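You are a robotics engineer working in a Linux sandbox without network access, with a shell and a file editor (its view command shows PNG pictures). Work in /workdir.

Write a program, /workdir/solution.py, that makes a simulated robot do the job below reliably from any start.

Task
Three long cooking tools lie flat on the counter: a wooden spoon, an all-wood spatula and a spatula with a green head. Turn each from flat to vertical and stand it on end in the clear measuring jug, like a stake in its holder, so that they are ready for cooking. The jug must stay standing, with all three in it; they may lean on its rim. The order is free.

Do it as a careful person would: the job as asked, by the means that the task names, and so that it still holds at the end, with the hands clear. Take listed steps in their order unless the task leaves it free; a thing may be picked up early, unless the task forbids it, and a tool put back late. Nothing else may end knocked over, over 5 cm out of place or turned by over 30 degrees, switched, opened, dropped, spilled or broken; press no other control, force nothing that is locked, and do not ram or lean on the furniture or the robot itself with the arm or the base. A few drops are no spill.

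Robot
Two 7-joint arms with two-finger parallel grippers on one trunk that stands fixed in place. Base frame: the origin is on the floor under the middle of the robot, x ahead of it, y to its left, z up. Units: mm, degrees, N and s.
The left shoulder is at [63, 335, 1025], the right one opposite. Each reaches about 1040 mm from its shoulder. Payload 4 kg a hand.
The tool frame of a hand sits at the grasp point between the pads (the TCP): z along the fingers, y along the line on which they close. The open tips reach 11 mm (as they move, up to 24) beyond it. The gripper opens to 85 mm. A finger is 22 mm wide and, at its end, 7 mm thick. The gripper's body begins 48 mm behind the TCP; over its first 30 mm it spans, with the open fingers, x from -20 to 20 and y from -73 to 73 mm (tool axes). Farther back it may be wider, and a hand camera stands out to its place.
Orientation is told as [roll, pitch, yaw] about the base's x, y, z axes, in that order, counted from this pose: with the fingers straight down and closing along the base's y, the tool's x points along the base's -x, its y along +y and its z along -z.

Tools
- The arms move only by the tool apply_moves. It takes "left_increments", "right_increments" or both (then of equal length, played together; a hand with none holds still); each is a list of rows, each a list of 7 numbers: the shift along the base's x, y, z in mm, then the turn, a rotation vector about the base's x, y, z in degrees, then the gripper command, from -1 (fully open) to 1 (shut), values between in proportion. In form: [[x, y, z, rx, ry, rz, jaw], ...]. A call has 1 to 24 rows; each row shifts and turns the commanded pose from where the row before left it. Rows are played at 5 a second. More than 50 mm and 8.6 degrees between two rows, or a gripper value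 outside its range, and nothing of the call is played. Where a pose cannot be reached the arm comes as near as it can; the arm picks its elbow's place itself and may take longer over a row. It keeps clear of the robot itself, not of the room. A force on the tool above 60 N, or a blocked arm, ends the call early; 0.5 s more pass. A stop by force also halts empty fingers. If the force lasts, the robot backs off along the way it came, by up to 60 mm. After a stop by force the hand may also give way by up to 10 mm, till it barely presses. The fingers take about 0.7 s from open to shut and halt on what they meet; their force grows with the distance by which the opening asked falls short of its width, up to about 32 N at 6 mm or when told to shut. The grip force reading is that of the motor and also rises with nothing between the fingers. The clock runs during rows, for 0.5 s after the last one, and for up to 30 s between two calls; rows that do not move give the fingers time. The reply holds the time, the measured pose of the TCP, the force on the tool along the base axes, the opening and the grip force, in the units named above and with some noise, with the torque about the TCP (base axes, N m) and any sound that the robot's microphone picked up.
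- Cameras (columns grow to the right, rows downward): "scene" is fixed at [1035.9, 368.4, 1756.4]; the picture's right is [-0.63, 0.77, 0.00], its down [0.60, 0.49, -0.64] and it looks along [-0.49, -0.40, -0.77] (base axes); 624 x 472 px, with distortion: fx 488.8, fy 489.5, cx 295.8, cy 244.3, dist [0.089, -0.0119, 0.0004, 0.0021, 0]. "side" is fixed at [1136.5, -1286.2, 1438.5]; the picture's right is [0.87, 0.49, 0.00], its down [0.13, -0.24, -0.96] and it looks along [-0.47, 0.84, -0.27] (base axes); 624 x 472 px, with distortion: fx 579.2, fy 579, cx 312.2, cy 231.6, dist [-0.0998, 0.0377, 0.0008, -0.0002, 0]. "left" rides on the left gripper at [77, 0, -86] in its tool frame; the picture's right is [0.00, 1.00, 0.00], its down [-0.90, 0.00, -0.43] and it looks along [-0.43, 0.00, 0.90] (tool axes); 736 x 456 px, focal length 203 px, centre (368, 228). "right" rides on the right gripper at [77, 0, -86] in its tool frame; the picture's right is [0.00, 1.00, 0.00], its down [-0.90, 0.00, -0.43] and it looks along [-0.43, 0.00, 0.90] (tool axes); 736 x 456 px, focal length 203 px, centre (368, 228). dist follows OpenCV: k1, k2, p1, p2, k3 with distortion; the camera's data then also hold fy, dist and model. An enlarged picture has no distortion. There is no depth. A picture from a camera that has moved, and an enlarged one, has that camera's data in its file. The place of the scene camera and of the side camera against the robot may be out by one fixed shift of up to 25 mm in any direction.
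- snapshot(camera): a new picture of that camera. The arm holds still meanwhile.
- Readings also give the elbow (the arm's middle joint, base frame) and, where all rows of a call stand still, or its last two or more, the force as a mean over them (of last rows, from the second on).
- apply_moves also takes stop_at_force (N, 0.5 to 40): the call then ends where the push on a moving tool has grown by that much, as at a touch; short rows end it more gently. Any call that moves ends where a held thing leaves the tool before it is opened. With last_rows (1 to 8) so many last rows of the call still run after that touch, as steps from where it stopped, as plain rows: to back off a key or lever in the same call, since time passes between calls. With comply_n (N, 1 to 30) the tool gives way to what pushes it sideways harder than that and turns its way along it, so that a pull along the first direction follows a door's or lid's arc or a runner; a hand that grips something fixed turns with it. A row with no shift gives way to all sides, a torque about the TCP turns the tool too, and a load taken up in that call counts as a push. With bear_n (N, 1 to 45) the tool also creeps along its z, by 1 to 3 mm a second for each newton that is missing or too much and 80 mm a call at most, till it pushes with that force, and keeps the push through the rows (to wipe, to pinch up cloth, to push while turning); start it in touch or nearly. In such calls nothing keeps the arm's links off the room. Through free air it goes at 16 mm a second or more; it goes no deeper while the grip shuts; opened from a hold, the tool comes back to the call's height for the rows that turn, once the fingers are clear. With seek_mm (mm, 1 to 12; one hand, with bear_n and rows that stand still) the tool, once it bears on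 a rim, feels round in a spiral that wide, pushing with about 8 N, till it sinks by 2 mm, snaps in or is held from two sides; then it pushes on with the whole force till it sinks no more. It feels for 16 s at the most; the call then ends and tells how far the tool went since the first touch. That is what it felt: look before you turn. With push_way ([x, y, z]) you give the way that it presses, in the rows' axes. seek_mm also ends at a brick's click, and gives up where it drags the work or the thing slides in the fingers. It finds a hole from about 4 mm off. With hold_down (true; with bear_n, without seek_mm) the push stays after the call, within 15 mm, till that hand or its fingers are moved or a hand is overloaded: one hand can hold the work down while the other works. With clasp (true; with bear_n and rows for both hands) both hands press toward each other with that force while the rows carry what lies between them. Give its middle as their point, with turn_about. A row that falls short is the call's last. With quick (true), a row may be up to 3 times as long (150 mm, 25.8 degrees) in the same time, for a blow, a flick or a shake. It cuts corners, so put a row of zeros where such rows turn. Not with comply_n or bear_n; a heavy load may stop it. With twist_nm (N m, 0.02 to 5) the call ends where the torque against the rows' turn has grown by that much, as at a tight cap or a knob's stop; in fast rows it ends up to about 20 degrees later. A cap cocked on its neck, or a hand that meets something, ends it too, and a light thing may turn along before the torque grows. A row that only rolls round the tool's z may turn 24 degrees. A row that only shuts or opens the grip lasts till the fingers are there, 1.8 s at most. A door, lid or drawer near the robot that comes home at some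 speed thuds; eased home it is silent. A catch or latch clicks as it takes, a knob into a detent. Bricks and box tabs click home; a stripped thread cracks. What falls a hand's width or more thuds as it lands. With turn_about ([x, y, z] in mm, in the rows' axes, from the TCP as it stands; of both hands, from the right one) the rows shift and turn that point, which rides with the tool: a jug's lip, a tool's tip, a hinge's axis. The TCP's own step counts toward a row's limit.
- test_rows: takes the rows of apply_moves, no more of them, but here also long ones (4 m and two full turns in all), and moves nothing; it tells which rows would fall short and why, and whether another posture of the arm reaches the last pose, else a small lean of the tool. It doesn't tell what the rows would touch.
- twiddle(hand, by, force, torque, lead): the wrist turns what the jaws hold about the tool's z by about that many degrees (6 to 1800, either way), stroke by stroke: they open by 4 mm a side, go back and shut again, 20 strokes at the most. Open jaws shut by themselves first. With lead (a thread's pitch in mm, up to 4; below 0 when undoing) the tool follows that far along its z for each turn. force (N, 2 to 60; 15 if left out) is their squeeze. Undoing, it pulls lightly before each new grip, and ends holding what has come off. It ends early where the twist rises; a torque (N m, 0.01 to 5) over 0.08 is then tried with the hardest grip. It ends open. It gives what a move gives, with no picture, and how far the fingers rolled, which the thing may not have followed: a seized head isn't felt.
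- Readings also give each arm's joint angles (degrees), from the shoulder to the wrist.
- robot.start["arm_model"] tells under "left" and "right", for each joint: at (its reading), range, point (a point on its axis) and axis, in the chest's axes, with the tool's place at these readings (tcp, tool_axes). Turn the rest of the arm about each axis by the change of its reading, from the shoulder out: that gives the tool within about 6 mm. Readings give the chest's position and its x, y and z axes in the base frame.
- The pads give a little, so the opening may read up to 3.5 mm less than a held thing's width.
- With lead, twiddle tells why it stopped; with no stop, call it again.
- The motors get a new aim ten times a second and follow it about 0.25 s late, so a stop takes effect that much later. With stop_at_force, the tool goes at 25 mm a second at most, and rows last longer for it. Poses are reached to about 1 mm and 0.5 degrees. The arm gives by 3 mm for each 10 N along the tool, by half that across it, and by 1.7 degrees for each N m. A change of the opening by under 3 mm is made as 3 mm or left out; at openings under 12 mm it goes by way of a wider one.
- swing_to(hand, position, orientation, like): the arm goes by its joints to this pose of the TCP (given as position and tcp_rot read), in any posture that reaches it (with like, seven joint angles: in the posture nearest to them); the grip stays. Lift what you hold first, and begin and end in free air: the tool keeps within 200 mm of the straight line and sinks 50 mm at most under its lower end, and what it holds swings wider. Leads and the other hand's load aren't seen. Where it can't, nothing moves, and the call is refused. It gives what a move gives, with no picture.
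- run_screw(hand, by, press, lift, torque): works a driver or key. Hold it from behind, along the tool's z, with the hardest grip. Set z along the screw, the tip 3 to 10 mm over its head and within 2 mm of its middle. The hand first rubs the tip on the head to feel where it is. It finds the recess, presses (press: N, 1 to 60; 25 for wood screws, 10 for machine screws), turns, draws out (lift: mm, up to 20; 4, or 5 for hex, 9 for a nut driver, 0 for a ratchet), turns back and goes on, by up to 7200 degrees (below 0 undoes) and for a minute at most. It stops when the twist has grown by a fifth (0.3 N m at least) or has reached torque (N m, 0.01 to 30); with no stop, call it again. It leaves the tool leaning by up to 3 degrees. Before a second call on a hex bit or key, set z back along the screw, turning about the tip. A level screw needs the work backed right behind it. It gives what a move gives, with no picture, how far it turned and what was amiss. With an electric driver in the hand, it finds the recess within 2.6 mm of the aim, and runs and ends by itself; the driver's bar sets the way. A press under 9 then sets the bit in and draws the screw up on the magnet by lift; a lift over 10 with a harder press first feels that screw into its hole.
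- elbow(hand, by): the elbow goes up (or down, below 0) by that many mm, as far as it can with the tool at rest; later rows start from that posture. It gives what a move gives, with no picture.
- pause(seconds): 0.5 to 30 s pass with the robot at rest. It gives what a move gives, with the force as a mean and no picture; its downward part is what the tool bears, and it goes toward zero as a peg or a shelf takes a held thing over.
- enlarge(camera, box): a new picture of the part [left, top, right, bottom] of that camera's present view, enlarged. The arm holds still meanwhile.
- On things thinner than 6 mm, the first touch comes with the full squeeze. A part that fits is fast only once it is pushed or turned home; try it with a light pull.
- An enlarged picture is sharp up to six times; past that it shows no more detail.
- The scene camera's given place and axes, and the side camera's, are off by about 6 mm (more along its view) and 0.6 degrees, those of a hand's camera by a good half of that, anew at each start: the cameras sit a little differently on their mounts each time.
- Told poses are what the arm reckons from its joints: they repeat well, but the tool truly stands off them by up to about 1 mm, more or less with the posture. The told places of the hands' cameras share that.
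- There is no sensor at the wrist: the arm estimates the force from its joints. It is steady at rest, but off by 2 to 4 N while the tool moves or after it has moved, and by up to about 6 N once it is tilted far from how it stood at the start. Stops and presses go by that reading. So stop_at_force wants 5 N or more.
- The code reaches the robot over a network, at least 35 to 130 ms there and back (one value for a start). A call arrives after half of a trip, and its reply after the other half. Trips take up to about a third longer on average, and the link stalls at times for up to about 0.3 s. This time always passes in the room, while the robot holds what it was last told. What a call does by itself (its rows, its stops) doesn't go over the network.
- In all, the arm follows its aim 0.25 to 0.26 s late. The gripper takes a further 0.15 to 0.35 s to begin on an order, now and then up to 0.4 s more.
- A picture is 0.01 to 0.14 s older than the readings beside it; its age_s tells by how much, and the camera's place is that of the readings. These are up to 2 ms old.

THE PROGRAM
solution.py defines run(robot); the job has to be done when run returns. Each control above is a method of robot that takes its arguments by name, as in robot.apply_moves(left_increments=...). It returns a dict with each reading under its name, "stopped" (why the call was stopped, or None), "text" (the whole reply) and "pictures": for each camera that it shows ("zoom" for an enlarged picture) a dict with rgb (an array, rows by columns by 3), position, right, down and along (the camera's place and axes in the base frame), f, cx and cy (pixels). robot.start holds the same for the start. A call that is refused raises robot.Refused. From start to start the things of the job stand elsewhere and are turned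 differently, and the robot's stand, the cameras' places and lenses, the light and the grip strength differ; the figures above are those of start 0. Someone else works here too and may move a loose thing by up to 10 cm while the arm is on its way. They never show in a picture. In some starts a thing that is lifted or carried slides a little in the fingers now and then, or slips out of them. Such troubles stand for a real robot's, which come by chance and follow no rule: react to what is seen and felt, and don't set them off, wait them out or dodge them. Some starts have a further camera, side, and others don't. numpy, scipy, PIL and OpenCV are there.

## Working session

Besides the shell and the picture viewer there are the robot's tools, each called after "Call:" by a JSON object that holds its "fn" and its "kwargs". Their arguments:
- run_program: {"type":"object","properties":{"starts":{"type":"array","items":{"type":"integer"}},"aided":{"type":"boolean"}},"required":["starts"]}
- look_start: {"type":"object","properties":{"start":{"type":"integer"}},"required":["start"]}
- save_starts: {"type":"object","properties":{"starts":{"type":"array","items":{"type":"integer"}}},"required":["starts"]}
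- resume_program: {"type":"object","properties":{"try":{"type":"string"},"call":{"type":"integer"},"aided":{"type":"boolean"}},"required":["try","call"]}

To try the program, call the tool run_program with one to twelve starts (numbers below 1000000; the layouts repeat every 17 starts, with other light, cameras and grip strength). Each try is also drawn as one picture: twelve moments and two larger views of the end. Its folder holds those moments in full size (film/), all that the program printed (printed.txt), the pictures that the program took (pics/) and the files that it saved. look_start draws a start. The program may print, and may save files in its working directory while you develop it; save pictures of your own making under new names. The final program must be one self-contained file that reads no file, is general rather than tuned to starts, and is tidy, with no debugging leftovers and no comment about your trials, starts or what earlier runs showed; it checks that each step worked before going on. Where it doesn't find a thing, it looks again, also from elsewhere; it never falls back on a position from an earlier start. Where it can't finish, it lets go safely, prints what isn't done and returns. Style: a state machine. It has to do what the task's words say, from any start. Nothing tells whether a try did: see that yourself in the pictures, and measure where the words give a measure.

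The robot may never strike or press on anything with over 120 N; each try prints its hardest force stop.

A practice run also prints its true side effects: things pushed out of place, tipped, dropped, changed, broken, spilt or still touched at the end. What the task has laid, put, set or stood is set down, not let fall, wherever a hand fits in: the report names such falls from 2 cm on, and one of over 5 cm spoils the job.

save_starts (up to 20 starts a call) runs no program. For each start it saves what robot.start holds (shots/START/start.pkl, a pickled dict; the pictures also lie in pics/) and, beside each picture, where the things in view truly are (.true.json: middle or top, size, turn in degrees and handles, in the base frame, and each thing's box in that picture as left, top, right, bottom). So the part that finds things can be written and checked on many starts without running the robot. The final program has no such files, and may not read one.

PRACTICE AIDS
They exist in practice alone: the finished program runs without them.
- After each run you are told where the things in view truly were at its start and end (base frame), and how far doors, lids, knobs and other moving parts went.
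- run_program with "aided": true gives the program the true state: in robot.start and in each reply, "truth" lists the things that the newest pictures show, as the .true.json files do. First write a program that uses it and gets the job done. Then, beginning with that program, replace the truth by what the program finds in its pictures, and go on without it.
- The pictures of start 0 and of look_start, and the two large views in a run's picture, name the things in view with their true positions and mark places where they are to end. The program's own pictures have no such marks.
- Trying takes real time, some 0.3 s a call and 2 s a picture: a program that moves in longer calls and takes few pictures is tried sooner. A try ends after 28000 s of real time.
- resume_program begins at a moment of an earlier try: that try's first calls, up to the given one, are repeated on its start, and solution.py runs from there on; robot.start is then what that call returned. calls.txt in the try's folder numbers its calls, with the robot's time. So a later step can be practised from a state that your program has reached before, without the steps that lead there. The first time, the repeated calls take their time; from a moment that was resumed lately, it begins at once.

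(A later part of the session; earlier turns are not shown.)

```bash
cd /workdir && ls && wc -l src/* && cat build.sh && cat src/a_geometry.py src/b_arms.py
```

```text
__pycache__
build.sh
dev.py
exp1.py
exp2.py
exp3.py
explib.py
feat.py
kin.py
logs.py
mock.py
pics
runs
sheet.py
shots
solution.py
src
start0
summ.py
t1.py
t2.py
t3.py
t4.py
t5.py
t6.py
t7.py
t8.py
tc.py
tf.py
th.py
tj.py
tl.py
tm.py
ts.py
tt.py
tune.py
vlib.py
x_log.py
x_probe.py
x_truth.py
  181 src/a_geometry.py
  107 src/b_arms.py
  248 src/c_vision.py
  288 src/d_planning.py
  106 src/e_body.py
  279 src/f_machine.py
 1209 total
#!/bin/bash
cd /workdir
case "$1" in
 truth) cat src/*.py x_truth.py x_log.py > solution.py;;
 log) cat src/*.py x_log.py > solution.py;;
 *) cat src/*.py > solution.py;;
esac
python -m py_compile solution.py && wc -l solution.py
"""Stand three cooking tools on end in a clear measuring jug.

Each tool is taken by the end of its handle, turned head down, lowered to the floor of the jug
and leant on the rim. One hand works while the camera of the other watches. Lengths are in mm,
angles in degrees, and a pose is a 4 x 4 matrix in the base frame.
"""
import itertools
import warnings
from dataclasses import dataclass
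from functools import partial

import cv2
import numpy as np
from scipy.spatial.distance import cdist
from scipy.spatial.transform import Rotation


class Setback(Exception):
    """A step did not work out; the state machine recovers and looks afresh."""


# ------------------------------------------------------------------------------------ geometry

UP = np.array([0.0, 0.0, 1.0])
FINGERS_DOWN = np.diag([-1.0, 1.0, -1.0])


def heading(azimuth):
    a = np.radians(azimuth)
    return np.stack([np.cos(a), np.sin(a), np.zeros_like(a)], axis=-1)


def azimuth_of(v):
    return np.degrees(np.arctan2(v[..., 1], v[..., 0]))


def wrap(angle):
    return (angle + 180.0) % 360.0 - 180.0


def length(v):
    return np.linalg.norm(v, axis=-1)


def unit(v):
    return v / (length(v)[..., None] + 1e-9)


def turn(rotvec):
    return Rotation.from_rotvec(rotvec, degrees=True).as_matrix()


def turn_between(a, b):
    """The rotation vector that turns pose a into pose b."""
    relative = b[..., :3, :3] @ np.swapaxes(a[..., :3, :3], -1, -2)
    return Rotation.from_matrix(relative).as_rotvec(degrees=True)


def pose_of(axes, origin):
    origin = np.asarray(origin, float)
    pose = np.zeros(np.broadcast_shapes(axes.shape[:-2], origin.shape[:-1]) + (4, 4))
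    pose[..., :3, :3], pose[..., :3, 3], pose[..., 3, 3] = axes, origin, 1.0
    return pose


def axes_from(x, z):
    x, z = np.broadcast_arrays(x, z)
    return np.stack([x, np.cross(z, x), z], axis=-1)


def place(pose):
    return pose[..., :3, 3]


def shifted(pose, by):
    return pose_of(pose[..., :3, :3], place(pose) + by)


def carry_points(pose, points):
    return points @ np.swapaxes(pose[..., :3, :3], -1, -2) + place(pose)[..., None, :]


def grid(*values):
    return np.array(list(itertools.product(*values)), float)


def spheres_at(pose, spheres):
    """Spheres (rows of x, y, z, radius) that are fixed to a pose, in the base frame."""
    centres = carry_points(pose, spheres[:, :3])
    return np.concatenate([centres, np.broadcast_to(spheres[:, 3:], centres.shape[:-1] + (1,))], -1)


def gap_between(spheres, others):
    """For each sphere, how far it stays from the nearest of the others."""
    flat = spheres.reshape(-1, 4)
    gap = (cdist(flat[:, :3], others[:, :3]) - others[:, 3]).min(axis=1, initial=1e3) - flat[:, 3]
    return gap.reshape(spheres.shape[:-1])


# -------------------------------------------------------------------------------------- things

COUNTER = 915.0            # nominal worktop height; the fingers feel for it at each pick
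HANDLE_HEIGHT = 6.0        # of the axis of a lying tool over the worktop
JUG_FLOOR, JUG_RIM = COUNTER + 4.0, COUNTER + 145.0
JUG_DEPTH = JUG_RIM - JUG_FLOOR
JUG_BASE_RADIUS, JUG_RIM_RADIUS, JUG_WALL = 50.0, 59.0, 2.0


@dataclass(frozen=True)
class Tool:
    """A tool's frame sits at the tip of its head: x up the handle, y across the head."""
    name: str
    outline: tuple         # rows of: distance from the tip, half width, half thickness
    green_to: float        # the head is green up to this distance from the tip
    flat_end: bool         # it stands on an edge, so it can lean only towards a face
    holds: tuple           # where to take the handle, best first
    neck: float            # where to take it for passing it to the other hand

    @property
    def size(self):
        return self.outline[-1][0]

    @property
    def ends(self):
        return np.array([(0, 0, 0), (self.size, 0, 0)], float)

    def section(self, s):
        at, width, thickness = np.array(self.outline).T
        return np.interp(s, at, width), np.interp(s, at, thickness)

    @property
    def spheres(self):
        s = np.linspace(6, self.size - 6, 17)
        width, thickness = self.section(s)
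        radius = np.maximum(thickness, np.minimum(width, 9) * 0.8)
        return np.array([(x, y, 0, r) for x, w, r in zip(s, width, radius)
                         for y in (np.linspace(r - w, w - r, 4) if w > 10 else [0])])


TOOLS = (
    Tool("green spatula", ((0, 13, 2), (4, 23, 2), (9, 25.5, 2.5), (74, 25.5, 5), (101, 13, 6), (103, 8.5, 5.5),
                           (250, 9.5, 5.5), (261, 9, 5), (267, 4, 3)), 102, True, (232, 215), 125),
    Tool("wooden spatula", ((0, 20, 1.5), (6, 28, 1.5), (46, 28, 3), (54, 24, 3.5), (72, 7, 5.5), (80, 5.8, 5.5),
                            (256, 6.7, 5.5), (281, 10, 5.5), (291, 9, 5), (297, 4, 3)), 0, True, (243, 220), 110),
    Tool("wooden spoon", ((0, 6, 2), (5, 13, 4), (12, 18.5, 6), (22, 22, 7), (42, 24.5, 8), (60, 22, 7),
                          (73, 16.5, 6.5), (86, 6, 6), (292, 6.5, 6), (299, 3, 3)), 0, False, (250, 222), 112),
)


@dataclass
class Jug:
    centre: np.ndarray     # of its floor
    handle: float          # azimuth of its handle; the spout is opposite

    @property
    def spheres(self):
        """The handle and the spout, which stand out from the round body."""
        parts = [(out, 0, up, 16) for out, up in ((72, 118), (92, 112), (94, 88), (94, 64), (94, 42))]
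        parts.append((-58, 0, 130, 16))
        return spheres_at(pose_of(turn(UP * self.handle), self.centre), np.array(parts, float))

    def box(self, height):
        """Points round the jug and what stands in it up to this height."""
        return self.centre + np.vstack([95 * heading(np.arange(0, 360, 45)) + UP * z for z in (0, height)])


def lying(tip, azimuth):
    """The pose of a flat tool whose handle points along this azimuth."""
    return pose_of(axes_from(heading(azimuth), -UP), tip)


def standing(foot, facing, lean):
    """The pose of a tool on end, a face towards an azimuth, tipped over by a rotation vector."""
    return pose_of(turn(lean) @ axes_from(UP, heading(facing)), foot)


def squared(grip):
    """A tool's pose in the hand once the pads have centred it and lined it up."""
    along = unit(grip[:3, 0] * (1, 0, 1))
    across = np.sign(grip[1, 1]) * np.array([0.0, 1.0, 0.0])
    return pose_of(axes_from(along, np.cross(along, across)), place(grip) * (1, 0, 1))


# ---------------------------------------------------------------------------------------- arms

SIDES = ("left", "right")
OTHER = {"left": "right", "right": "left"}
JAW_OPEN = 85.0
FINGER_REACH, FINGER_HALF_WIDTH = 24.0, 11.0
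FINGER_SPHERES = 6
LENS = np.array([77.0, 0.0, -86.0])
HEAD_POST = np.array([(0, 0, z, 60 if z < 1450 else 110) for z in range(800, 1600, 60)], float)


def hand_spheres(opening):
    """The hand in its own frame, the spheres of the fingers first."""
    half = opening / 2
    paired = [(0, half + 3, 14, 10), (0, half + 6, -4, 12), (0, half + 14, -25, 15),
              (0, 35 + 0.6 * half, -47, 17), (0, 52 + 0.25 * half, -68, 17), (0, 20, -68, 23),
              (81, 8, -98, 22), (57, 25, -152, 26)]
    single = [(-42, 0, -101, 27), (52, 0, -112, 14), (0, 0, -112, 42), (0, 0, -150, 42),
              (0, 0, -190, 43), (0, 0, -230, 44), (0, 0, -270, 48)]
    return np.array([(x, s * y, z, r) for x, y, z, r in paired for s in (1, -1)] + single, float)


class Arm:
    """The kinematics of one arm. Postures are rows of seven joint angles."""

    def __init__(self, start, side):
        model = start["arm_model"][side]
        chest, chest_axes = np.array(start["chest position"]), np.array(start["chest axes"])
        self.at, self.limits = np.array(model["at"]), np.array(model["range"])
        self.points = np.array(model["point"]) @ chest_axes + chest
        self.axes = unit(np.array(model["axis"]) @ chest_axes)
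        self.cross = np.array([np.cross(np.eye(3), axis) for axis in self.axes])
        tool_axes = Rotation.from_matrix((np.array(model["tool_axes"]) @ chest_axes).T).as_matrix()
        self.tcp = pose_of(tool_axes, np.array(model["tcp"]) @ chest_axes + chest)
        self.shoulder = np.append(self.points[0, :2], self.points[1, 2])
        self.upper, self.fore, self.hand = length(np.diff(
            [self.shoulder, self.points[3], self.points[5], place(self.tcp)], axis=0))
        self.sense = np.sign(self.axes[0, 2])

    def forward(self, postures):
        """The hand's pose, and the point and the axis of each joint."""
        change = np.radians(postures - self.at)[:, :, None, None]
        turns = np.eye(3) + np.sin(change) * self.cross + (1 - np.cos(change)) * (self.cross @ self.cross)
        points, axes = np.empty((2, len(postures), 7, 3))
        rotation, shift = np.eye(3), np.zeros(3)
        for j in range(7):
            points[:, j], axes[:, j] = rotation @ self.points[j] + shift, rotation @ self.axes[j]
            rotation = rotation @ turns[:, j]
            shift = points[:, j] - rotation @ self.points[j]
        return pose_of(rotation, shift) @ self.tcp, points, axes

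    def settle(self, postures, goals, rounds=5):
        """Move postures to the goal poses by the least joint motion; tell which got there."""
        for _ in range(rounds):
            now, points, axes = self.forward(postures)
            error = np.hstack([(place(goals) - place(now)) / 300, np.radians(turn_between(now, goals))])
            columns = np.concatenate([np.cross(axes, place(now)[:, None] - points) / 300, axes], axis=2)
            normal = np.swapaxes(columns, 1, 2) @ columns + 3e-4 * np.eye(6)
            step = (columns @ np.linalg.solve(normal, error[..., None]))[..., 0]
            postures = postures + np.degrees(step / np.maximum(1, np.abs(step).max(1, keepdims=True) / 0.4))
        return postures, length(error) < 0.005

    def strain(self, postures):
        """How awkward postures are; infinite where a joint is all but at its end."""
        room = np.minimum(postures - self.limits[:, 0], self.limits[:, 1] - postures)
        cost = ((np.maximum(0, 1 - room / (60, 30, 60, 30, 30, 22, 25))) ** 2).sum(axis=-1) * 3
        cost += (postures[..., 2] / 70) ** 2 + (postures[..., 4] / 170) ** 2
        cost += np.maximum(0, 1 - np.abs(postures[..., 5]) / 20)
        return np.where((room > (5, 5, 5, 10, 6, 5, 6)).all(axis=-1), cost, np.inf)

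    def postures_for(self, goals):
        """Elbow-up postures for each goal, with their strain: five elbow places, two wrist sides."""
        twists = np.radians([0, 25, -25, 50, -50])
        goals = np.repeat(goals, len(twists), axis=0)
        twist = np.resize(twists, len(goals))
        wrist = place(goals) - self.hand * goals[:, :3, 2] - self.shoulder
        bend = np.arccos(np.clip((length(wrist) ** 2 - self.upper ** 2 - self.fore ** 2)
                                 / (2 * self.upper * self.fore), -1, 1))
        ahead, aside = self.fore * np.sin(bend) * (np.cos(twist), np.sin(twist))
        out = np.sqrt(np.maximum(length(wrist[:, :2]) ** 2 - aside ** 2, 1))
        swing = np.arctan2(wrist[:, 1], wrist[:, 0]) - np.arctan2(aside, out)
        stoop = np.arctan2(out, wrist[:, 2]) - np.arctan2(ahead, self.upper + self.fore * np.cos(bend))
        postures = np.zeros((len(goals), 7))
        postures[:, :4] = np.degrees([self.sense * swing, stoop, -self.sense * twist, bend]).T
        straight, _, axes = self.forward(postures)
        basis = axes_from(np.cross(axes[:, 5], axes[:, 4]), axes[:, 4])
        rest = np.swapaxes(basis, 1, 2) @ turn(turn_between(straight, goals)) @ basis
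        postures[:, 4:] = Rotation.from_matrix(rest).as_euler("ZYZ", degrees=True)
        postures[:, 6] *= np.sign((axes[:, 6] * axes[:, 4]).sum(axis=1))
        flipped = postures * (1, 1, 1, 1, 1, -1, 1) + (0, 0, 0, 0, 180, 0, 180)
        postures, reached = self.settle(np.stack([postures, flipped], axis=1).reshape(-1, 7),
                                        np.repeat(goals, 2, axis=0))
        postures = wrap(postures).reshape(-1, 2 * len(twists), 7)
        return postures, np.where(reached.reshape(postures.shape[:2]), self.strain(postures), np.inf)

    def body(self, postures, opening, load=None):
        """Spheres that cover the hand, then the arm, then the load (spheres in the hand's frame)."""
        pose, points, _ = self.forward(postures)
        parts = [spheres_at(pose, hand_spheres(opening))]
        for a, b, radius in ((3, 5, 52.0), (1, 3, 58.0)):
            centres = np.linspace(points[:, a], points[:, b], 7, axis=1)[:, 1:]
            parts.append(np.concatenate([centres, np.full(centres.shape[:2] + (1,), radius)], axis=2))
        if load is not None:
            parts.append(spheres_at(pose, load))
        return np.concatenate(parts, axis=1)
```

```bash
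cd /workdir && cat src/c_vision.py
```

```text
# -------------------------------------------------------------------------------------- vision
#
# A thing is found by trying poses for it: its outline is projected into a picture, and the
# colour just within the outline is compared with the colour just beyond it.

WORKTOP = grid((420, 1000), (-380, 420), (COUNTER,))    # the region that is searched
PALM = 0.53                # focal lengths under the middle of a hand's picture, where its own palm begins
SAME_PLACE = 18.0          # two sightings of the jug that differ by less may be the cameras' error
JUG_SEEN, LYING_SEEN, GLIMPSED = 0.32, 0.2, 0.1         # the least matches that count


def camera_pose(picture):
    return pose_of(np.column_stack([picture[axis] for axis in ("right", "down", "along")]), picture["position"])


def project(picture, pose, points):
    """The pixels at which a camera with this picture's lens, at this pose, sees points."""
    seen = (points - place(pose)) @ pose[:3, :3]
    pixels = picture["f"] * seen[..., :2] / np.maximum(seen[..., 2:], 1) + (picture["cx"], picture["cy"])
    return pixels.astype(np.float32)


def log_colours(picture):
    return np.log(cv2.GaussianBlur(picture["rgb"].astype(np.float32), (0, 0), 0.8) + 8)


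def lens_offset(picture, hand):
    """How far a hand's lens truly sits to the right of its told place, by the symmetry of the fingers."""
    ys = np.arange(-100, 100.1, 0.5)
    faces = carry_points(hand, grid((14,), ys, range(-40, 12))).reshape(len(ys), -1, 3)
    colours = cv2.remap(log_colours(picture), project(picture, camera_pose(picture), faces), None, cv2.INTER_LINEAR)
    edges = np.tanh((colours[2:] - colours[:-2]) / 0.15)
    return min(range(-48, 49), key=lambda shift: (np.roll(edges, shift, axis=0) * edges[::-1]).sum()) / 4


class View:
    """A hand's picture as two maps: redness marks wood and the green head, haze marks clear plastic."""

    def __init__(self, picture, offset, arms):
        self.picture, self.pose = picture, shifted(camera_pose(picture), offset * np.array(picture["right"]))
        colours = log_colours(picture)
        colours[max(0, int(picture["cy"] + PALM * picture["f"])):] = np.nan
        red, green, blue = cv2.split(colours)
        self.redness, self.haze = red - green, blue - 0.5 * red - 0.9 * green
        self.blot(arms * (1, 1, 1, 0.8), self.redness, self.haze)

    def blot(self, spheres, *layers):
        """Blank out what spheres cover."""
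        depths = (spheres[:, :3] - place(self.pose)) @ self.pose[:3, 2]
        for pixel, depth, radius in zip(project(self.picture, self.pose, spheres[:, :3]), depths, spheres[:, 3]):
            for layer in layers if depth > radius else ():
                cv2.circle(layer, pixel.astype(int).tolist(), int(self.picture["f"] * radius / depth), np.nan, -1)

    def read(self, layer, points):
        """A map's values at a table of points; NaN where they are not seen."""
        return cv2.remap(layer, project(self.picture, self.pose, points), None, cv2.INTER_LINEAR, borderValue=np.nan)

    def contrast(self, layer, poses, within, beyond):
        return self.read(layer, carry_points(poses, within)) - self.read(layer, carry_points(poses, beyond))

    def eye_in(self, poses):
        return (place(self.pose) - place(poses))[:, None] @ poses[:, :3, :3]


def tool_match(tool, view, poses, slack):
    """The evidence for a tool at each pose: clear edges count for it, missing ones against, hidden ones not."""
    s = np.linspace(4, tool.size - 4, 40)
    section = np.column_stack([0 * s, *tool.section(s)])
    across = unit(np.cross(view.eye_in(poses), (1, 0, 0)))
    half = length(section * across)[..., None]
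    edge, axis = section ** 2 * across / half, np.outer(s, (1, 0, 0))
    ends = np.vstack([np.linspace((at, -width, 0), (at, width, 0), 7)
                      for at, width, _ in (tool.outline[0], tool.outline[-1])])
    inward = np.outer(np.repeat((1, -1), 7), (slack, 0, 0)) + 0 * across
    within, beyond = (np.hstack([axis + side, axis - side, ends + end]) for side, end in
                      ((edge * np.maximum(1 - slack / half, 0), inward), (edge + slack * across, -inward)))
    usual = np.where(within[0, :, 0] < tool.green_to, -0.2, 0.12)
    return np.nansum(np.tanh(view.contrast(view.redness, poses, within, beyond) / usual) - 0.25, axis=1) / len(usual)


def jug_edges(eye):
    """A jug's edges as seen from eyes in its frame: their points, the way along and the way into the plastic."""
    azimuth = np.arange(0, 360, 10.0)
    spout = 13 * np.maximum(0, 1 - np.abs(azimuth - 180) / 26)[:, None]
    rim = (JUG_RIM_RADIUS + spout) * heading(azimuth) + UP * JUG_DEPTH
    base = (JUG_BASE_RADIUS - 3) * heading(azimuth) - UP * 3
    bar = np.vstack([(68, 0, 128), (76, 0, 128), (84, 0, 127), (92, 0, 122), np.linspace((96, 0, 112), (94, 0, 38), 10)])
    edges = [(rim, np.gradient(rim, axis=0), base - rim), (base, np.gradient(base, axis=0), rim - base)]
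    flare = (JUG_RIM_RADIUS - JUG_BASE_RADIUS) / JUG_DEPTH
    grazing = np.degrees(np.arccos(np.minimum((JUG_BASE_RADIUS + flare * eye[..., 2]) / length(eye[..., :2]), 1)))
    for side in (1, -1):
        out = heading(azimuth_of(eye) + side * grazing)
        wall, aside = UP + flare * out, side * unit(np.cross(bar - eye, np.gradient(bar, axis=0)))
        edges += [(JUG_BASE_RADIUS * out + np.linspace(8, 125, 18)[:, None] * wall, wall, -out),
                  (bar + 8 * aside, np.gradient(bar, axis=0), -aside)]
    return [np.hstack(parts) for parts in zip(*(np.broadcast_arrays(eye, *edge)[1:] for edge in edges))]


def jug_match(view, poses, slack):
    """How well a view shows a jug at each pose: the haze steps up across its edges and stays even along them."""
    eye = view.eye_in(poses)
    points, along, into = jug_edges(eye)
    across = unit(np.cross(points - eye, along))
    across *= np.sign((across * into).sum(axis=-1, keepdims=True))
    step, drift = (view.contrast(view.haze, poses, points + slack * way, points - slack * way)
                   for way in (across, unit(np.cross(points - eye, across))))
    crispness = np.tanh(step / (0.04 + 3 * np.abs(drift)))
    return np.nansum(crispness, axis=1) / np.maximum(np.isfinite(crispness).sum(axis=1), 90)


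def changes(x=(0,), y=(0,), z=(0,), roll=(0,), pitch=(0,), yaw=(0,)):
    return grid(x, y, z, roll, pitch, yaw)


def varied(pose, by, pivot=0.0):
    """A pose, shifted and turned in its own frame by each row of changes, about a point on its x axis."""
    axes, pivot = turn(by[:, 3:]), np.array([pivot, 0, 0])
    return pose @ pose_of(axes, by[:, :3] + pivot - axes @ pivot)


def matches(match, poses, slack):
    return np.concatenate([match(part, slack) for part in np.array_split(poses, len(poses) // 1000 + 1)])


def fit(match, guesses, pivot=0.0, **steps):
    """Improve ever fewer of the guessed poses by ever smaller steps; the best one and how well it matches."""
    moves = changes(**{name: (0, -step, step) for name, step in steps.items()})
    quality = matches(match, guesses, 6.0)
    for scale, effort in ((1, 4000), (1, 1000), (1, 300), (0.5, 100), (0.5, 0), (0.25, 0), (0.25, 0)):
        kept = guesses[np.argsort(-quality)[:effort // len(moves) + 1]]
        guesses = varied(kept[:, None], scale * moves, pivot).reshape(-1, 4, 4)
        quality = matches(match, guesses, 1.2 + 2 * scale)
    return guesses[quality.argmax()], quality.max()


def table_over(region, step, height):
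    (x0, y0, _), (x1, y1, _) = region.min(axis=0), region.max(axis=0)
    xs = np.arange(x0, x1, step)
    return grid(xs, np.arange(y0, y1, step), (height,)).reshape(len(xs), -1, 3)


def find_jug(views, region, known):
    """The jug, somewhere in a region, with a slight preference for how it was known to stand; or None."""
    def favour(centres):
        return 0.1 * (length(centres - known.centre) < SAME_PLACE) if known else 0

    table, turns = table_over(region, 5, JUG_FLOOR), changes(yaw=range(0, 360, 3))
    places = pose_of(np.eye(3), table.reshape(-1, 3))
    votes = favour(table) + sum(cv2.dilate(matches(partial(jug_match, view), places, 4.0).reshape(len(table), -1),
                                           np.ones((3, 3))) for view in views)
    guesses = varied(places[votes.argmax()], changes(range(-10, 11, 5), range(-10, 11, 5), yaw=range(0, 360, 45)))
    centres, votes = [], 0.04 * np.cos(np.radians(turns[:, 5] - known.handle)) if known else 0
    for view in views:
        centre = place(fit(partial(jug_match, view), guesses, x=2, y=2)[0])
        quality = jug_match(view, varied(pose_of(np.eye(3), centre), turns), 2.0)
        if quality.max() + favour(centre) > JUG_SEEN:
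            centres.append(centre)
            votes = votes + quality
    return Jug(np.mean(centres, axis=0), turns[votes.argmax(), 5]) if centres else None


def fit_lying(tool, view, guesses):
    return fit(partial(tool_match, tool, view), guesses, 0.6 * tool.size, x=4, y=3, yaw=1.2)


def refit_lying(tool, view, near, along):
    """The best pose for a lying tool close to a known one, or up to so far along its line, and its match."""
    return fit_lying(tool, view, varied(near, changes(range(-along, along + 1, 7), range(-20, 21, 4),
                                                      yaw=range(-9, 10, 3)), 0.7 * tool.size))


def search_lying(tool, views):
    """A tool's best place with its handle on any thin strip of wood: its pose and its match in each view."""
    table, azimuths, found = table_over(WORKTOP, 6, COUNTER + HANDLE_HEIGHT), np.arange(0, 360, 5.0), []
    for view in views:
        redness = view.read(view.redness, table)
        strips = cv2.morphologyEx(np.nan_to_num(redness, nan=1.0), cv2.MORPH_TOPHAT, np.ones((5, 5)))
        seeds = table.reshape(-1, 1, 3)[np.argsort(-strips * np.isfinite(redness), axis=None)[:300]]
        guesses = lying(seeds - 0.65 * tool.size * heading(azimuths), azimuths).reshape(-1, 4, 4)
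        best = fit_lying(tool, view, guesses)
        found.append([best if other is view else refit_lying(tool, other, best[0], 21) for other in views])
    poses, qualities = zip(*max(found, key=lambda fits: sum(quality for _, quality in fits)))
    return poses, np.array(qualities)


def fit_standing(tool, views, jug, near=None):
    """The best pose for a tool on the floor of the jug, close to near if that is given, and its match."""
    feet = np.vstack([np.zeros(3), *(out * heading(np.arange(0, 360, 45)) for out in (16, 32))])[:, None, None]
    tops = np.vstack([out * heading(np.arange(0, 360, 15)) for out in (30, 50)])[:, None] + UP * JUG_DEPTH
    along = unit(tops - feet)
    guesses = pose_of(axes_from(along, unit(np.cross(along, heading(np.arange(0, 180, 45))))), jug.centre + feet)
    guesses = guesses.reshape(-1, 4, 4)
    if near is not None:
        nudges = changes(y=(-6, 0, 6), z=(-6, 0, 6), pitch=(-3, 0, 3), yaw=(-3, 0, 3))
        guesses = np.concatenate([guesses, varied(near, nudges, 0.4 * tool.size)])

    def match(poses, slack):
        foot, top = place(poses) - jug.centre, place(poses) + JUG_DEPTH * poses[:, :3, 0] - jug.centre
        astray = np.maximum(length(foot) - 38, 0) + np.maximum(length(top[:, :2]) - JUG_RIM_RADIUS, 0)
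        if near is not None:
            astray += length(carry_points(poses, tool.ends) - carry_points(near, tool.ends)).mean(axis=1) / 2.5
        return np.mean([tool_match(tool, view, poses, slack + 1) for view in views], axis=0) - astray / 100

    return fit(match, guesses, 0.4 * tool.size, y=3, z=3, roll=12, pitch=1.5, yaw=1.5)


def find_held(tool, view, hand, grip):
    """A tool's pose in a hand, given how it was held before: it may swivel and slide between the pads. Or None."""
    def match(poses, slack):
        return tool_match(tool, view, poses, slack) - length(turn_between(hand @ grip, poses)) / 400

    pads = -grip[0, 3] / grip[0, 0]
    guesses = varied(hand @ grip, changes(x=range(-24, 19, 6), z=range(-8, 9, 4), pitch=range(-46, 47, 2)), pads)
    pose, quality = fit(match, guesses, pads, x=3, z=2, pitch=0.8)
    seen = np.linalg.inv(hand) @ pose
    camera_error = (place(seen) - place(grip) - pads * grip[:3, 0]) @ seen[:3, 2]
    return shifted(seen, -camera_error * seen[:3, 2]) if quality > GLIMPSED else None


def find_tools(views, jug, stood):
    """The poses of the tools that lie on the worktop and of those that stand in the jug, as far as they are seen."""
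    def account_for(tool, poses):
        for view, pose in zip(views, poses):
            view.blot(spheres_at(pose, tool.spheres) + (0, 0, 0, 4), view.redness)

    flat, upright = {}, {}
    for tool, near in stood.items():
        pose, quality = fit_standing(tool, views, jug, near)
        if quality > 0:
            upright[tool] = pose
    for tool, pose in upright.items():
        account_for(tool, [pose] * len(views))
    found = {tool: search_lying(tool, views) for tool in TOOLS if tool not in upright}
    while found:
        tool = max(found, key=lambda candidate: found[candidate][1].sum())
        poses, qualities = found.pop(tool)
        if qualities.max() > LYING_SEEN and qualities.min() > -0.02:
            flat[tool] = poses[qualities.argmax()]
            account_for(tool, poses)
            found = {other: search_lying(other, views) for other in found}
    for tool in [tool for tool in TOOLS if tool not in {**flat, **upright}]:
        pose, quality = fit_standing(tool, views, jug)
        if quality > GLIMPSED:
            upright[tool] = pose
            account_for(tool, [pose] * len(views))
    return flat, upright
```

```bash
cd /workdir && cat src/d_planning.py
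```

```text
# ------------------------------------------------------------------------------------ planning

TILTS = (30, 20, 10, 0, -10, -20, -28)
PICK_OPENING = 40.0
HOVER = 90.0               # of the hand over its hold, before and after a pick
RISE = JUG_DEPTH + 25.0
TURN_COST = 5.0            # of first laying a tool round, in the measure of an arm's strain


class Room:
    """Where the things are, as last seen. Until they are seen, the whole worktop counts as taken."""

    def __init__(self):
        self.jug, self.poses, self.stood, self.failed = None, {}, [], []
        self.front, self.back, self.stove = None, 570.0, 0.0

    def mark_out(self):
        """Trust the worktop to be free as far as the things reach that lie on it."""
        ends = np.vstack([carry_points(pose, tool.ends) for tool, pose in self.poses.items()])
        self.front, self.stove = ends[:, 0].min(), ends[:, 1].min() - 40
        self.back = max(ends[:, 0].max(), self.jug.centre[0] + JUG_RIM_RADIUS) + 25

    def tool_spheres(self, tools):
        return np.vstack([np.empty((0, 4))] + [spheres_at(self.poses[tool], tool.spheres) for tool in tools])

    def gaps(self, spheres, others):
        """How far spheres stay from the stores behind the tools, the hood, the jug and others."""
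        x, y, z, radius = np.moveaxis(spheres, -1, 0)
        solid = np.minimum(outside(self.back - x, z - COUNTER - 345), outside(620 - x, COUNTER + 640 - z))
        if self.jug:
            beside = np.hypot(x - self.jug.centre[0], y - self.jug.centre[1]) - JUG_RIM_RADIUS
            solid = np.minimum(solid, outside(beside, z - JUG_RIM))
            others = np.vstack([self.jug.spheres, others])
        return np.minimum(solid - radius, gap_between(spheres, np.vstack([HEAD_POST, others])))

    def height(self, spheres):
        """How far spheres stay over the tools that lie on the worktop and over the stove."""
        _, y, z, radius = np.moveaxis(spheres, -1, 0)
        return z - radius - COUNTER - np.where(y - radius < self.stove, 32, 16)

    def off_worktop(self, points):
        """How far points lie from the open middle of the worktop."""
        low = np.array([self.front + 130, self.stove + 110])
        high = np.maximum(low, (self.back - 120, self.jug.centre[1] - 140))
        return length(points[..., :2] - np.clip(points[..., :2], low, high))


@dataclass
class Job:
    """One pick and its goal: a place in the jug (from the middle of its floor) or on the worktop."""
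    tool: Tool
    side: str
    grip: np.ndarray       # the tool's pose in the hand
    goal: np.ndarray
    cost: float
    into_jug: bool = True

    @property
    def load(self):
        return spheres_at(self.grip, self.tool.spheres)


def outside(a, b):
    """The distance from a corner of a solid, given those from its two faces; negative within."""
    return np.hypot(np.maximum(a, 0), np.maximum(b, 0)) + np.minimum(np.maximum(a, b), 0)


def tightness(gap, wanted):
    return np.maximum(0, 1 - gap / wanted) ** 2


def grips_for(tilts, holds):
    """Poses of a flat tool in fingers that reach down to the worktop, and their tilt to its head."""
    tilt, hold = grid(tilts, holds).T
    axes, angle = turn(np.outer(tilt, (0, 1, 0))), np.radians(tilt)
    depth = FINGER_REACH + (FINGER_HALF_WIDTH * np.abs(np.sin(angle)) + 0.5 - HANDLE_HEIGHT) / np.cos(angle)
    return pose_of(axes, np.outer(depth, UP) - hold[:, None] * axes[:, :, 0]), tilt, hold


def slots_for(tool):
    """Poses, from the middle of the jug's floor, in which a tool stands near the wall and leans on the rim."""
    facing, way = grid(range(-90, 121, 15), (0, 180) if tool.flat_end else range(0, 360, 45)).T
    out, outward = 24.0 if tool.flat_end else 15.0, heading(facing + way)
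    lean = np.degrees(np.arctan2(JUG_RIM_RADIUS - JUG_WALL - 7 - out, JUG_DEPTH))
    return standing(out * outward, facing, lean * np.cross(UP, outward))


def reach(room, arm, hands, rise, others, near=None):
    """Postures from which the hand can sink by rise into these poses, and what each costs."""
    postures, strain = arm.postures_for(hands)
    if near is not None:
        strain = strain + np.abs(postures - near).max(axis=-1) / 120
    best = np.arange(len(hands)), strain.argmin(axis=1)
    high, reached = arm.settle(postures[best], shifted(hands, UP * rise))
    low = arm.body(postures[best], PICK_OPENING)
    gap = np.hstack([room.gaps(np.hstack([low, arm.body(high, PICK_OPENING)]), others),
                     room.height(low[:, FINGER_SPHERES:])]).min(axis=1)
    upward = np.maximum(hands[:, 2, 2], 0)
    cost = (strain[best] + arm.strain(high)) / 2 + 5 * tightness(gap, 30) + 15 * upward ** 2
    return high, np.where(reached & (gap > 2) & (upward < 0.4), cost, np.inf)


def picks(room, arm, tool, poses, tilts=TILTS):
    """The grips on the end of a handle, and what each costs for each of these lying poses."""
    grips, tilt, hold = grips_for(tilts, tool.holds)
    others = room.tool_spheres(set(room.poses) - {tool})
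    _, cost = reach(room, arm, (poses[:, None] @ np.linalg.inv(grips)).reshape(-1, 4, 4), HOVER, others)
    across = np.maximum(0, -place(poses)[:, 1:2] * np.sign(arm.shoulder[1]))
    return grips, cost.reshape(len(poses), -1) + ((tilt - 20) / 30) ** 2 + (tool.holds[0] - hold) / 30 + across / 150


def sinking(tool, grips, goals):
    """Spheres round a tool at these goals and, with room to spare, round the hand that holds it."""
    hand = hand_spheres(PICK_OPENING) + (0, 0, 0, 10)
    return np.concatenate([spheres_at(goals, tool.spheres), spheres_at(goals @ np.linalg.inv(grips), hand)], axis=1)


def crowding(fixed, moving):
    """For each set of fixed spheres, how much it hinders each set that comes straight down."""
    a, b = fixed.reshape(-1, 4), moving.reshape(-1, 4)
    gap = np.hypot(cdist(a[:, :2], b[:, :2]), np.maximum(b[:, 2] - a[:, 2:3], 0)) - a[:, 3:] - b[:, 3]
    return 5 * tightness(gap.reshape(fixed.shape[:2] + moving.shape[:2]).min(axis=(1, 3), initial=1e3), 14)


def slot_costs(room, arm, tool, grip):
    goals, stood = shifted(slots_for(tool), room.jug.centre), room.tool_spheres(room.stood)
    _, cost = reach(room, arm, goals @ np.linalg.inv(grip), RISE, stood)
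    return cost + crowding(stood[None], sinking(tool, grip, goals))[0]


def ways_in(room, arms, tool, turned):
    """For each slot the cheapest job, for the tool as it lies or as it would lie once turned."""
    jobs = {}
    for side, arm in arms.items():
        if turned:
            grips = grips_for((20, 0), tool.holds[:1])[0]
            costs = TURN_COST + np.arange(2.0)
        else:
            grips, (costs,) = picks(room, arm, tool, room.poses[tool][None])
            for job in room.failed:
                if (job.tool, job.side) == (tool, side):
                    costs += 0.5 + np.exp(-length(place(grips) - place(job.grip)) / 20)
        for g in [g for g in costs.argsort()[:8] if np.isfinite(costs[g])]:
            for n, (slot, cost) in enumerate(zip(slots_for(tool), costs[g] + slot_costs(room, arm, tool, grips[g]))):
                if cost < (jobs[n].cost if n in jobs else np.inf):
                    jobs[n] = Job(tool, side, grips[g], slot, cost)
    return jobs


def best_sequence(room, options):
    """The least cost of one job from each list in turn, with their crowding in the jug, and its first job."""
    total, placed = np.zeros(()), []
    for jobs in options:
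        tool, goals = jobs[0].tool, shifted(np.array([job.goal for job in jobs]), room.jug.centre)
        moving = sinking(tool, np.array([job.grip for job in jobs]), goals)
        total = total[..., None] + [job.cost for job in jobs]
        for axis, fixed in enumerate(placed):
            total += np.expand_dims(crowding(fixed, moving), [n for n in range(len(placed)) if n != axis])
        placed.append(spheres_at(goals, tool.spheres))
    return total.min(), options[0][np.unravel_index(total.argmin(), total.shape)[0]]


def next_job(room, arms, waiting):
    """The job that begins the cheapest way to get all waiting tools into the jug."""
    ways = {(tool, turned): ways_in(room, arms, tool, turned) for tool in waiting for turned in (False, True)}
    either = {tool: list({**ways[tool, True], **{n: job for n, job in ways[tool, False].items()
                                                 if job.cost < TURN_COST + 1}}.values()) for tool in waiting}
    ranked = []
    for rank, (first, *rest) in enumerate(itertools.permutations(waiting)):
        for turned in (False, True):
            if ways[first, turned]:
                options = [list(ways[first, turned].values())] + [either[tool] for tool in rest if either[tool]]
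                cost, job = best_sequence(room, options)
                ranked.append((cost + 0.25 * rank + 0.5 * turned, turned, job))
    for _, turned, job in sorted(ranked, key=lambda entry: entry[0]):
        job = way_round(room, arms, job.tool) if turned else job
        if job:
            return job
    raise Setback("no tool can be reached")


def way_round(room, arms, tool):
    """A job that lays a tool, taken by its neck, where the end of its handle is easy to take; or None."""
    pose, others = room.poses[tool], room.tool_spheres(set(room.poses) - {tool})
    dx, dy, turned = grid((0, -50, -100), (-120, -60, 0, 60, 120), range(-135, 181, 45)).T
    azimuth = azimuth_of(pose[:3, 0]) + turned
    necks = place(pose) + tool.neck * pose[:3, 0] + np.column_stack([dx, dy, 0 * dx])
    goals = lying(necks - tool.neck * heading(azimuth), azimuth)
    spheres = spheres_at(goals, tool.spheres)
    free = ((room.gaps(spheres, others).min(axis=1) > 20) & (spheres[..., 1].min(axis=1) > room.stove + 25)
            & (spheres[..., 0].min(axis=1) > room.front - 30) & (room.off_worktop(necks) < 70))
    if not free.any():
        return None
    goals = goals[free]
    then = np.min([picks(room, arm, tool, goals, (20, 10))[1].min(axis=1) for arm in arms.values()], axis=0)
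    then += (np.hypot(dx, dy) / 200 + np.abs(turned) / 180)[free]
    jobs = []
    for side, arm in arms.items():
        grips = grips_for(TILTS, (tool.neck, tool.neck + 35))[0]
        grips = np.concatenate([grips, turn_of_hand(grips)])
        for grip, posture, cost in zip(grips, *reach(room, arm, pose @ np.linalg.inv(grips), HOVER, others)):
            if np.isfinite(cost):
                costs = cost + then + reach(room, arm, goals @ np.linalg.inv(grip), HOVER, others, posture)[1]
                jobs.append(Job(tool, side, grip, goals[costs.argmin()], costs.min(), into_jug=False))
    return min((job for job in jobs if np.isfinite(job.cost)), key=lambda job: job.cost, default=None)


def turn_of_hand(grips):
    """The same grips with the hand rolled half round, its camera on the side of the head."""
    return np.diag([-1.0, -1.0, 1.0, 1.0]) @ grips


def stage_for(room, arm, job, near):
    """A posture that hangs the tool beside the jug, over open worktop, turned as it is to go in."""
    ring = np.vstack([radius * heading(np.arange(0, 360, 20)) for radius in (150, 200)])
    poses = shifted(job.goal, room.jug.centre + ring + UP * RISE)
    stood = room.tool_spheres(room.stood)
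    postures, cost = reach(room, arm, poses @ np.linalg.inv(job.grip), 0, stood, near)
    gap = room.gaps(spheres_at(poses, job.tool.spheres), stood).min(axis=1)
    cost += 5 * tightness(gap, 70) + room.off_worktop(place(poses)) / 40 + length(ring) / 200
    if np.isinf(cost.min()):
        raise Setback("no room beside the jug")
    return postures[cost.argmin()]


def looking(lens, azimuth, pitch):
    """The pose of a hand, camera on top, with its lens at this place and its fingers pitched down."""
    ahead, angle = heading(azimuth), np.radians(pitch)[..., None]
    axes = axes_from(np.sin(angle) * ahead + np.cos(angle) * UP, np.cos(angle) * ahead - np.sin(angle) * UP)
    return pose_of(axes, lens - axes @ LENS)


def post_for(room, arm, posture, targets, facing, busy, screens):
    """A posture, clear of busy spheres, whose camera sees the targets past the screens and askew of facing."""
    azimuth, away, height, pitch, yaw = grid(range(-100, 101, 15), (290, 350, 420, 500), (1190, 1270, 1350),
                                             (5, 20, 35), (-25, 0, 25)).T
    lens = room.jug.centre * (1, 1, 0) - away[:, None] * heading(azimuth) + np.outer(height, UP)
    hands = looking(lens, azimuth + yaw, pitch)
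    rays = targets - lens[:, None]
    x, y, z = np.moveaxis(rays @ hands[:, :3, :3], -1, 0)
    seen = ((x < 0.38 * z) & (x > -0.7 * z) & (np.abs(y) < 1.1 * z)).all(axis=1)
    hands, sight = hands[seen], lens[seen, None, None] + rays[seen, :, None] * np.linspace(0.1, 0.9, 9)[:, None]
    hidden = gap_between(np.concatenate([sight, np.zeros_like(sight[..., :1])], axis=-1), screens).min(axis=2) < 0
    postures, cost = reach(room, arm, hands, 0, room.tool_spheres(room.stood), posture)
    gap = gap_between(arm.body(postures, JAW_OPEN), busy).min(axis=1)
    askew = 90 - np.abs(90 - np.abs(wrap(azimuth - facing)))
    cost += (((askew - 62) / 18) ** 2 + away / 150 + (yaw / 50) ** 2)[seen] + 12 * hidden.mean(axis=1)
    cost += np.where(gap > 15, 8 * tightness(gap, 90), np.inf)
    if np.isinf(cost.min(initial=np.inf)):
        raise Setback("no place to watch from")
    return postures[cost.argmin()]


def route(room, arm, start, goal, opening, others, load=None):
    """Postures from start to goal that keep clear of everything and keep a load low over the worktop."""
    blend = np.array([np.interp(np.linspace(0, 3, 37), range(4), knot) for knot in np.eye(4)]).T

    def judge(vias):
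        knots = np.concatenate([np.tile(start, (len(vias), 1, 1)), vias, np.tile(goal, (len(vias), 1, 1))], axis=1)
        path = blend @ knots
        spheres = arm.body(path.reshape(-1, 7), opening, load).reshape(path.shape[:2] + (-1, 4))
        gap = np.minimum(room.gaps(spheres, others), room.height(spheres)).min(axis=2)
        stride = length(np.diff(path, axis=1) * (1.5, 1.5, 1, 1, 1, 1, 0.6)) / 100
        toll = 1 + 25 * tightness(gap, 50) + np.minimum(arm.strain(path), 8) / 4
        if load is not None:
            middle = spheres[:, :, -len(load):, :3].mean(axis=2)
            toll += (middle[..., 2] - COUNTER) / 150 + room.off_worktop(middle) / 25
        shortfall = np.minimum(gap[0, [0, -1]].min() - 2, 15) - gap.min(axis=1)
        return (stride * toll[:, 1:]).sum(axis=1) + np.maximum(shortfall, 0), shortfall <= 0, gap.min(axis=1)

    straight = np.linspace(start, goal, 4)[1:3]
    if load is None and judge(straight[None])[2][0] > 45:
        return [goal]
    vias = np.array([arm.settle(straight, shifted(arm.forward(straight)[0], (back, 0, up)))[0]
                     for back, up in grid((0, -100), (0, 80, 160, 260))])
    chance = np.random.default_rng(0)
    for spread in np.geomspace(18, 2, 14):
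        vias = np.clip(vias, arm.limits[:, 0] + 12, arm.limits[:, 1] - 12)
        cost, clear, _ = judge(vias)
        best = cost.argsort()[:6]
        found = [*vias[best[0]], goal] if clear[best[0]] else None
        parents = np.vstack([vias[best], vias[best].mean(axis=0)[None]])
        vias = np.vstack([parents, np.repeat(parents, 5, axis=0) + chance.normal(0, spread, (35, 2, 7))])
    if found is None:
        raise Setback("no free way for the arm")
    return found
```

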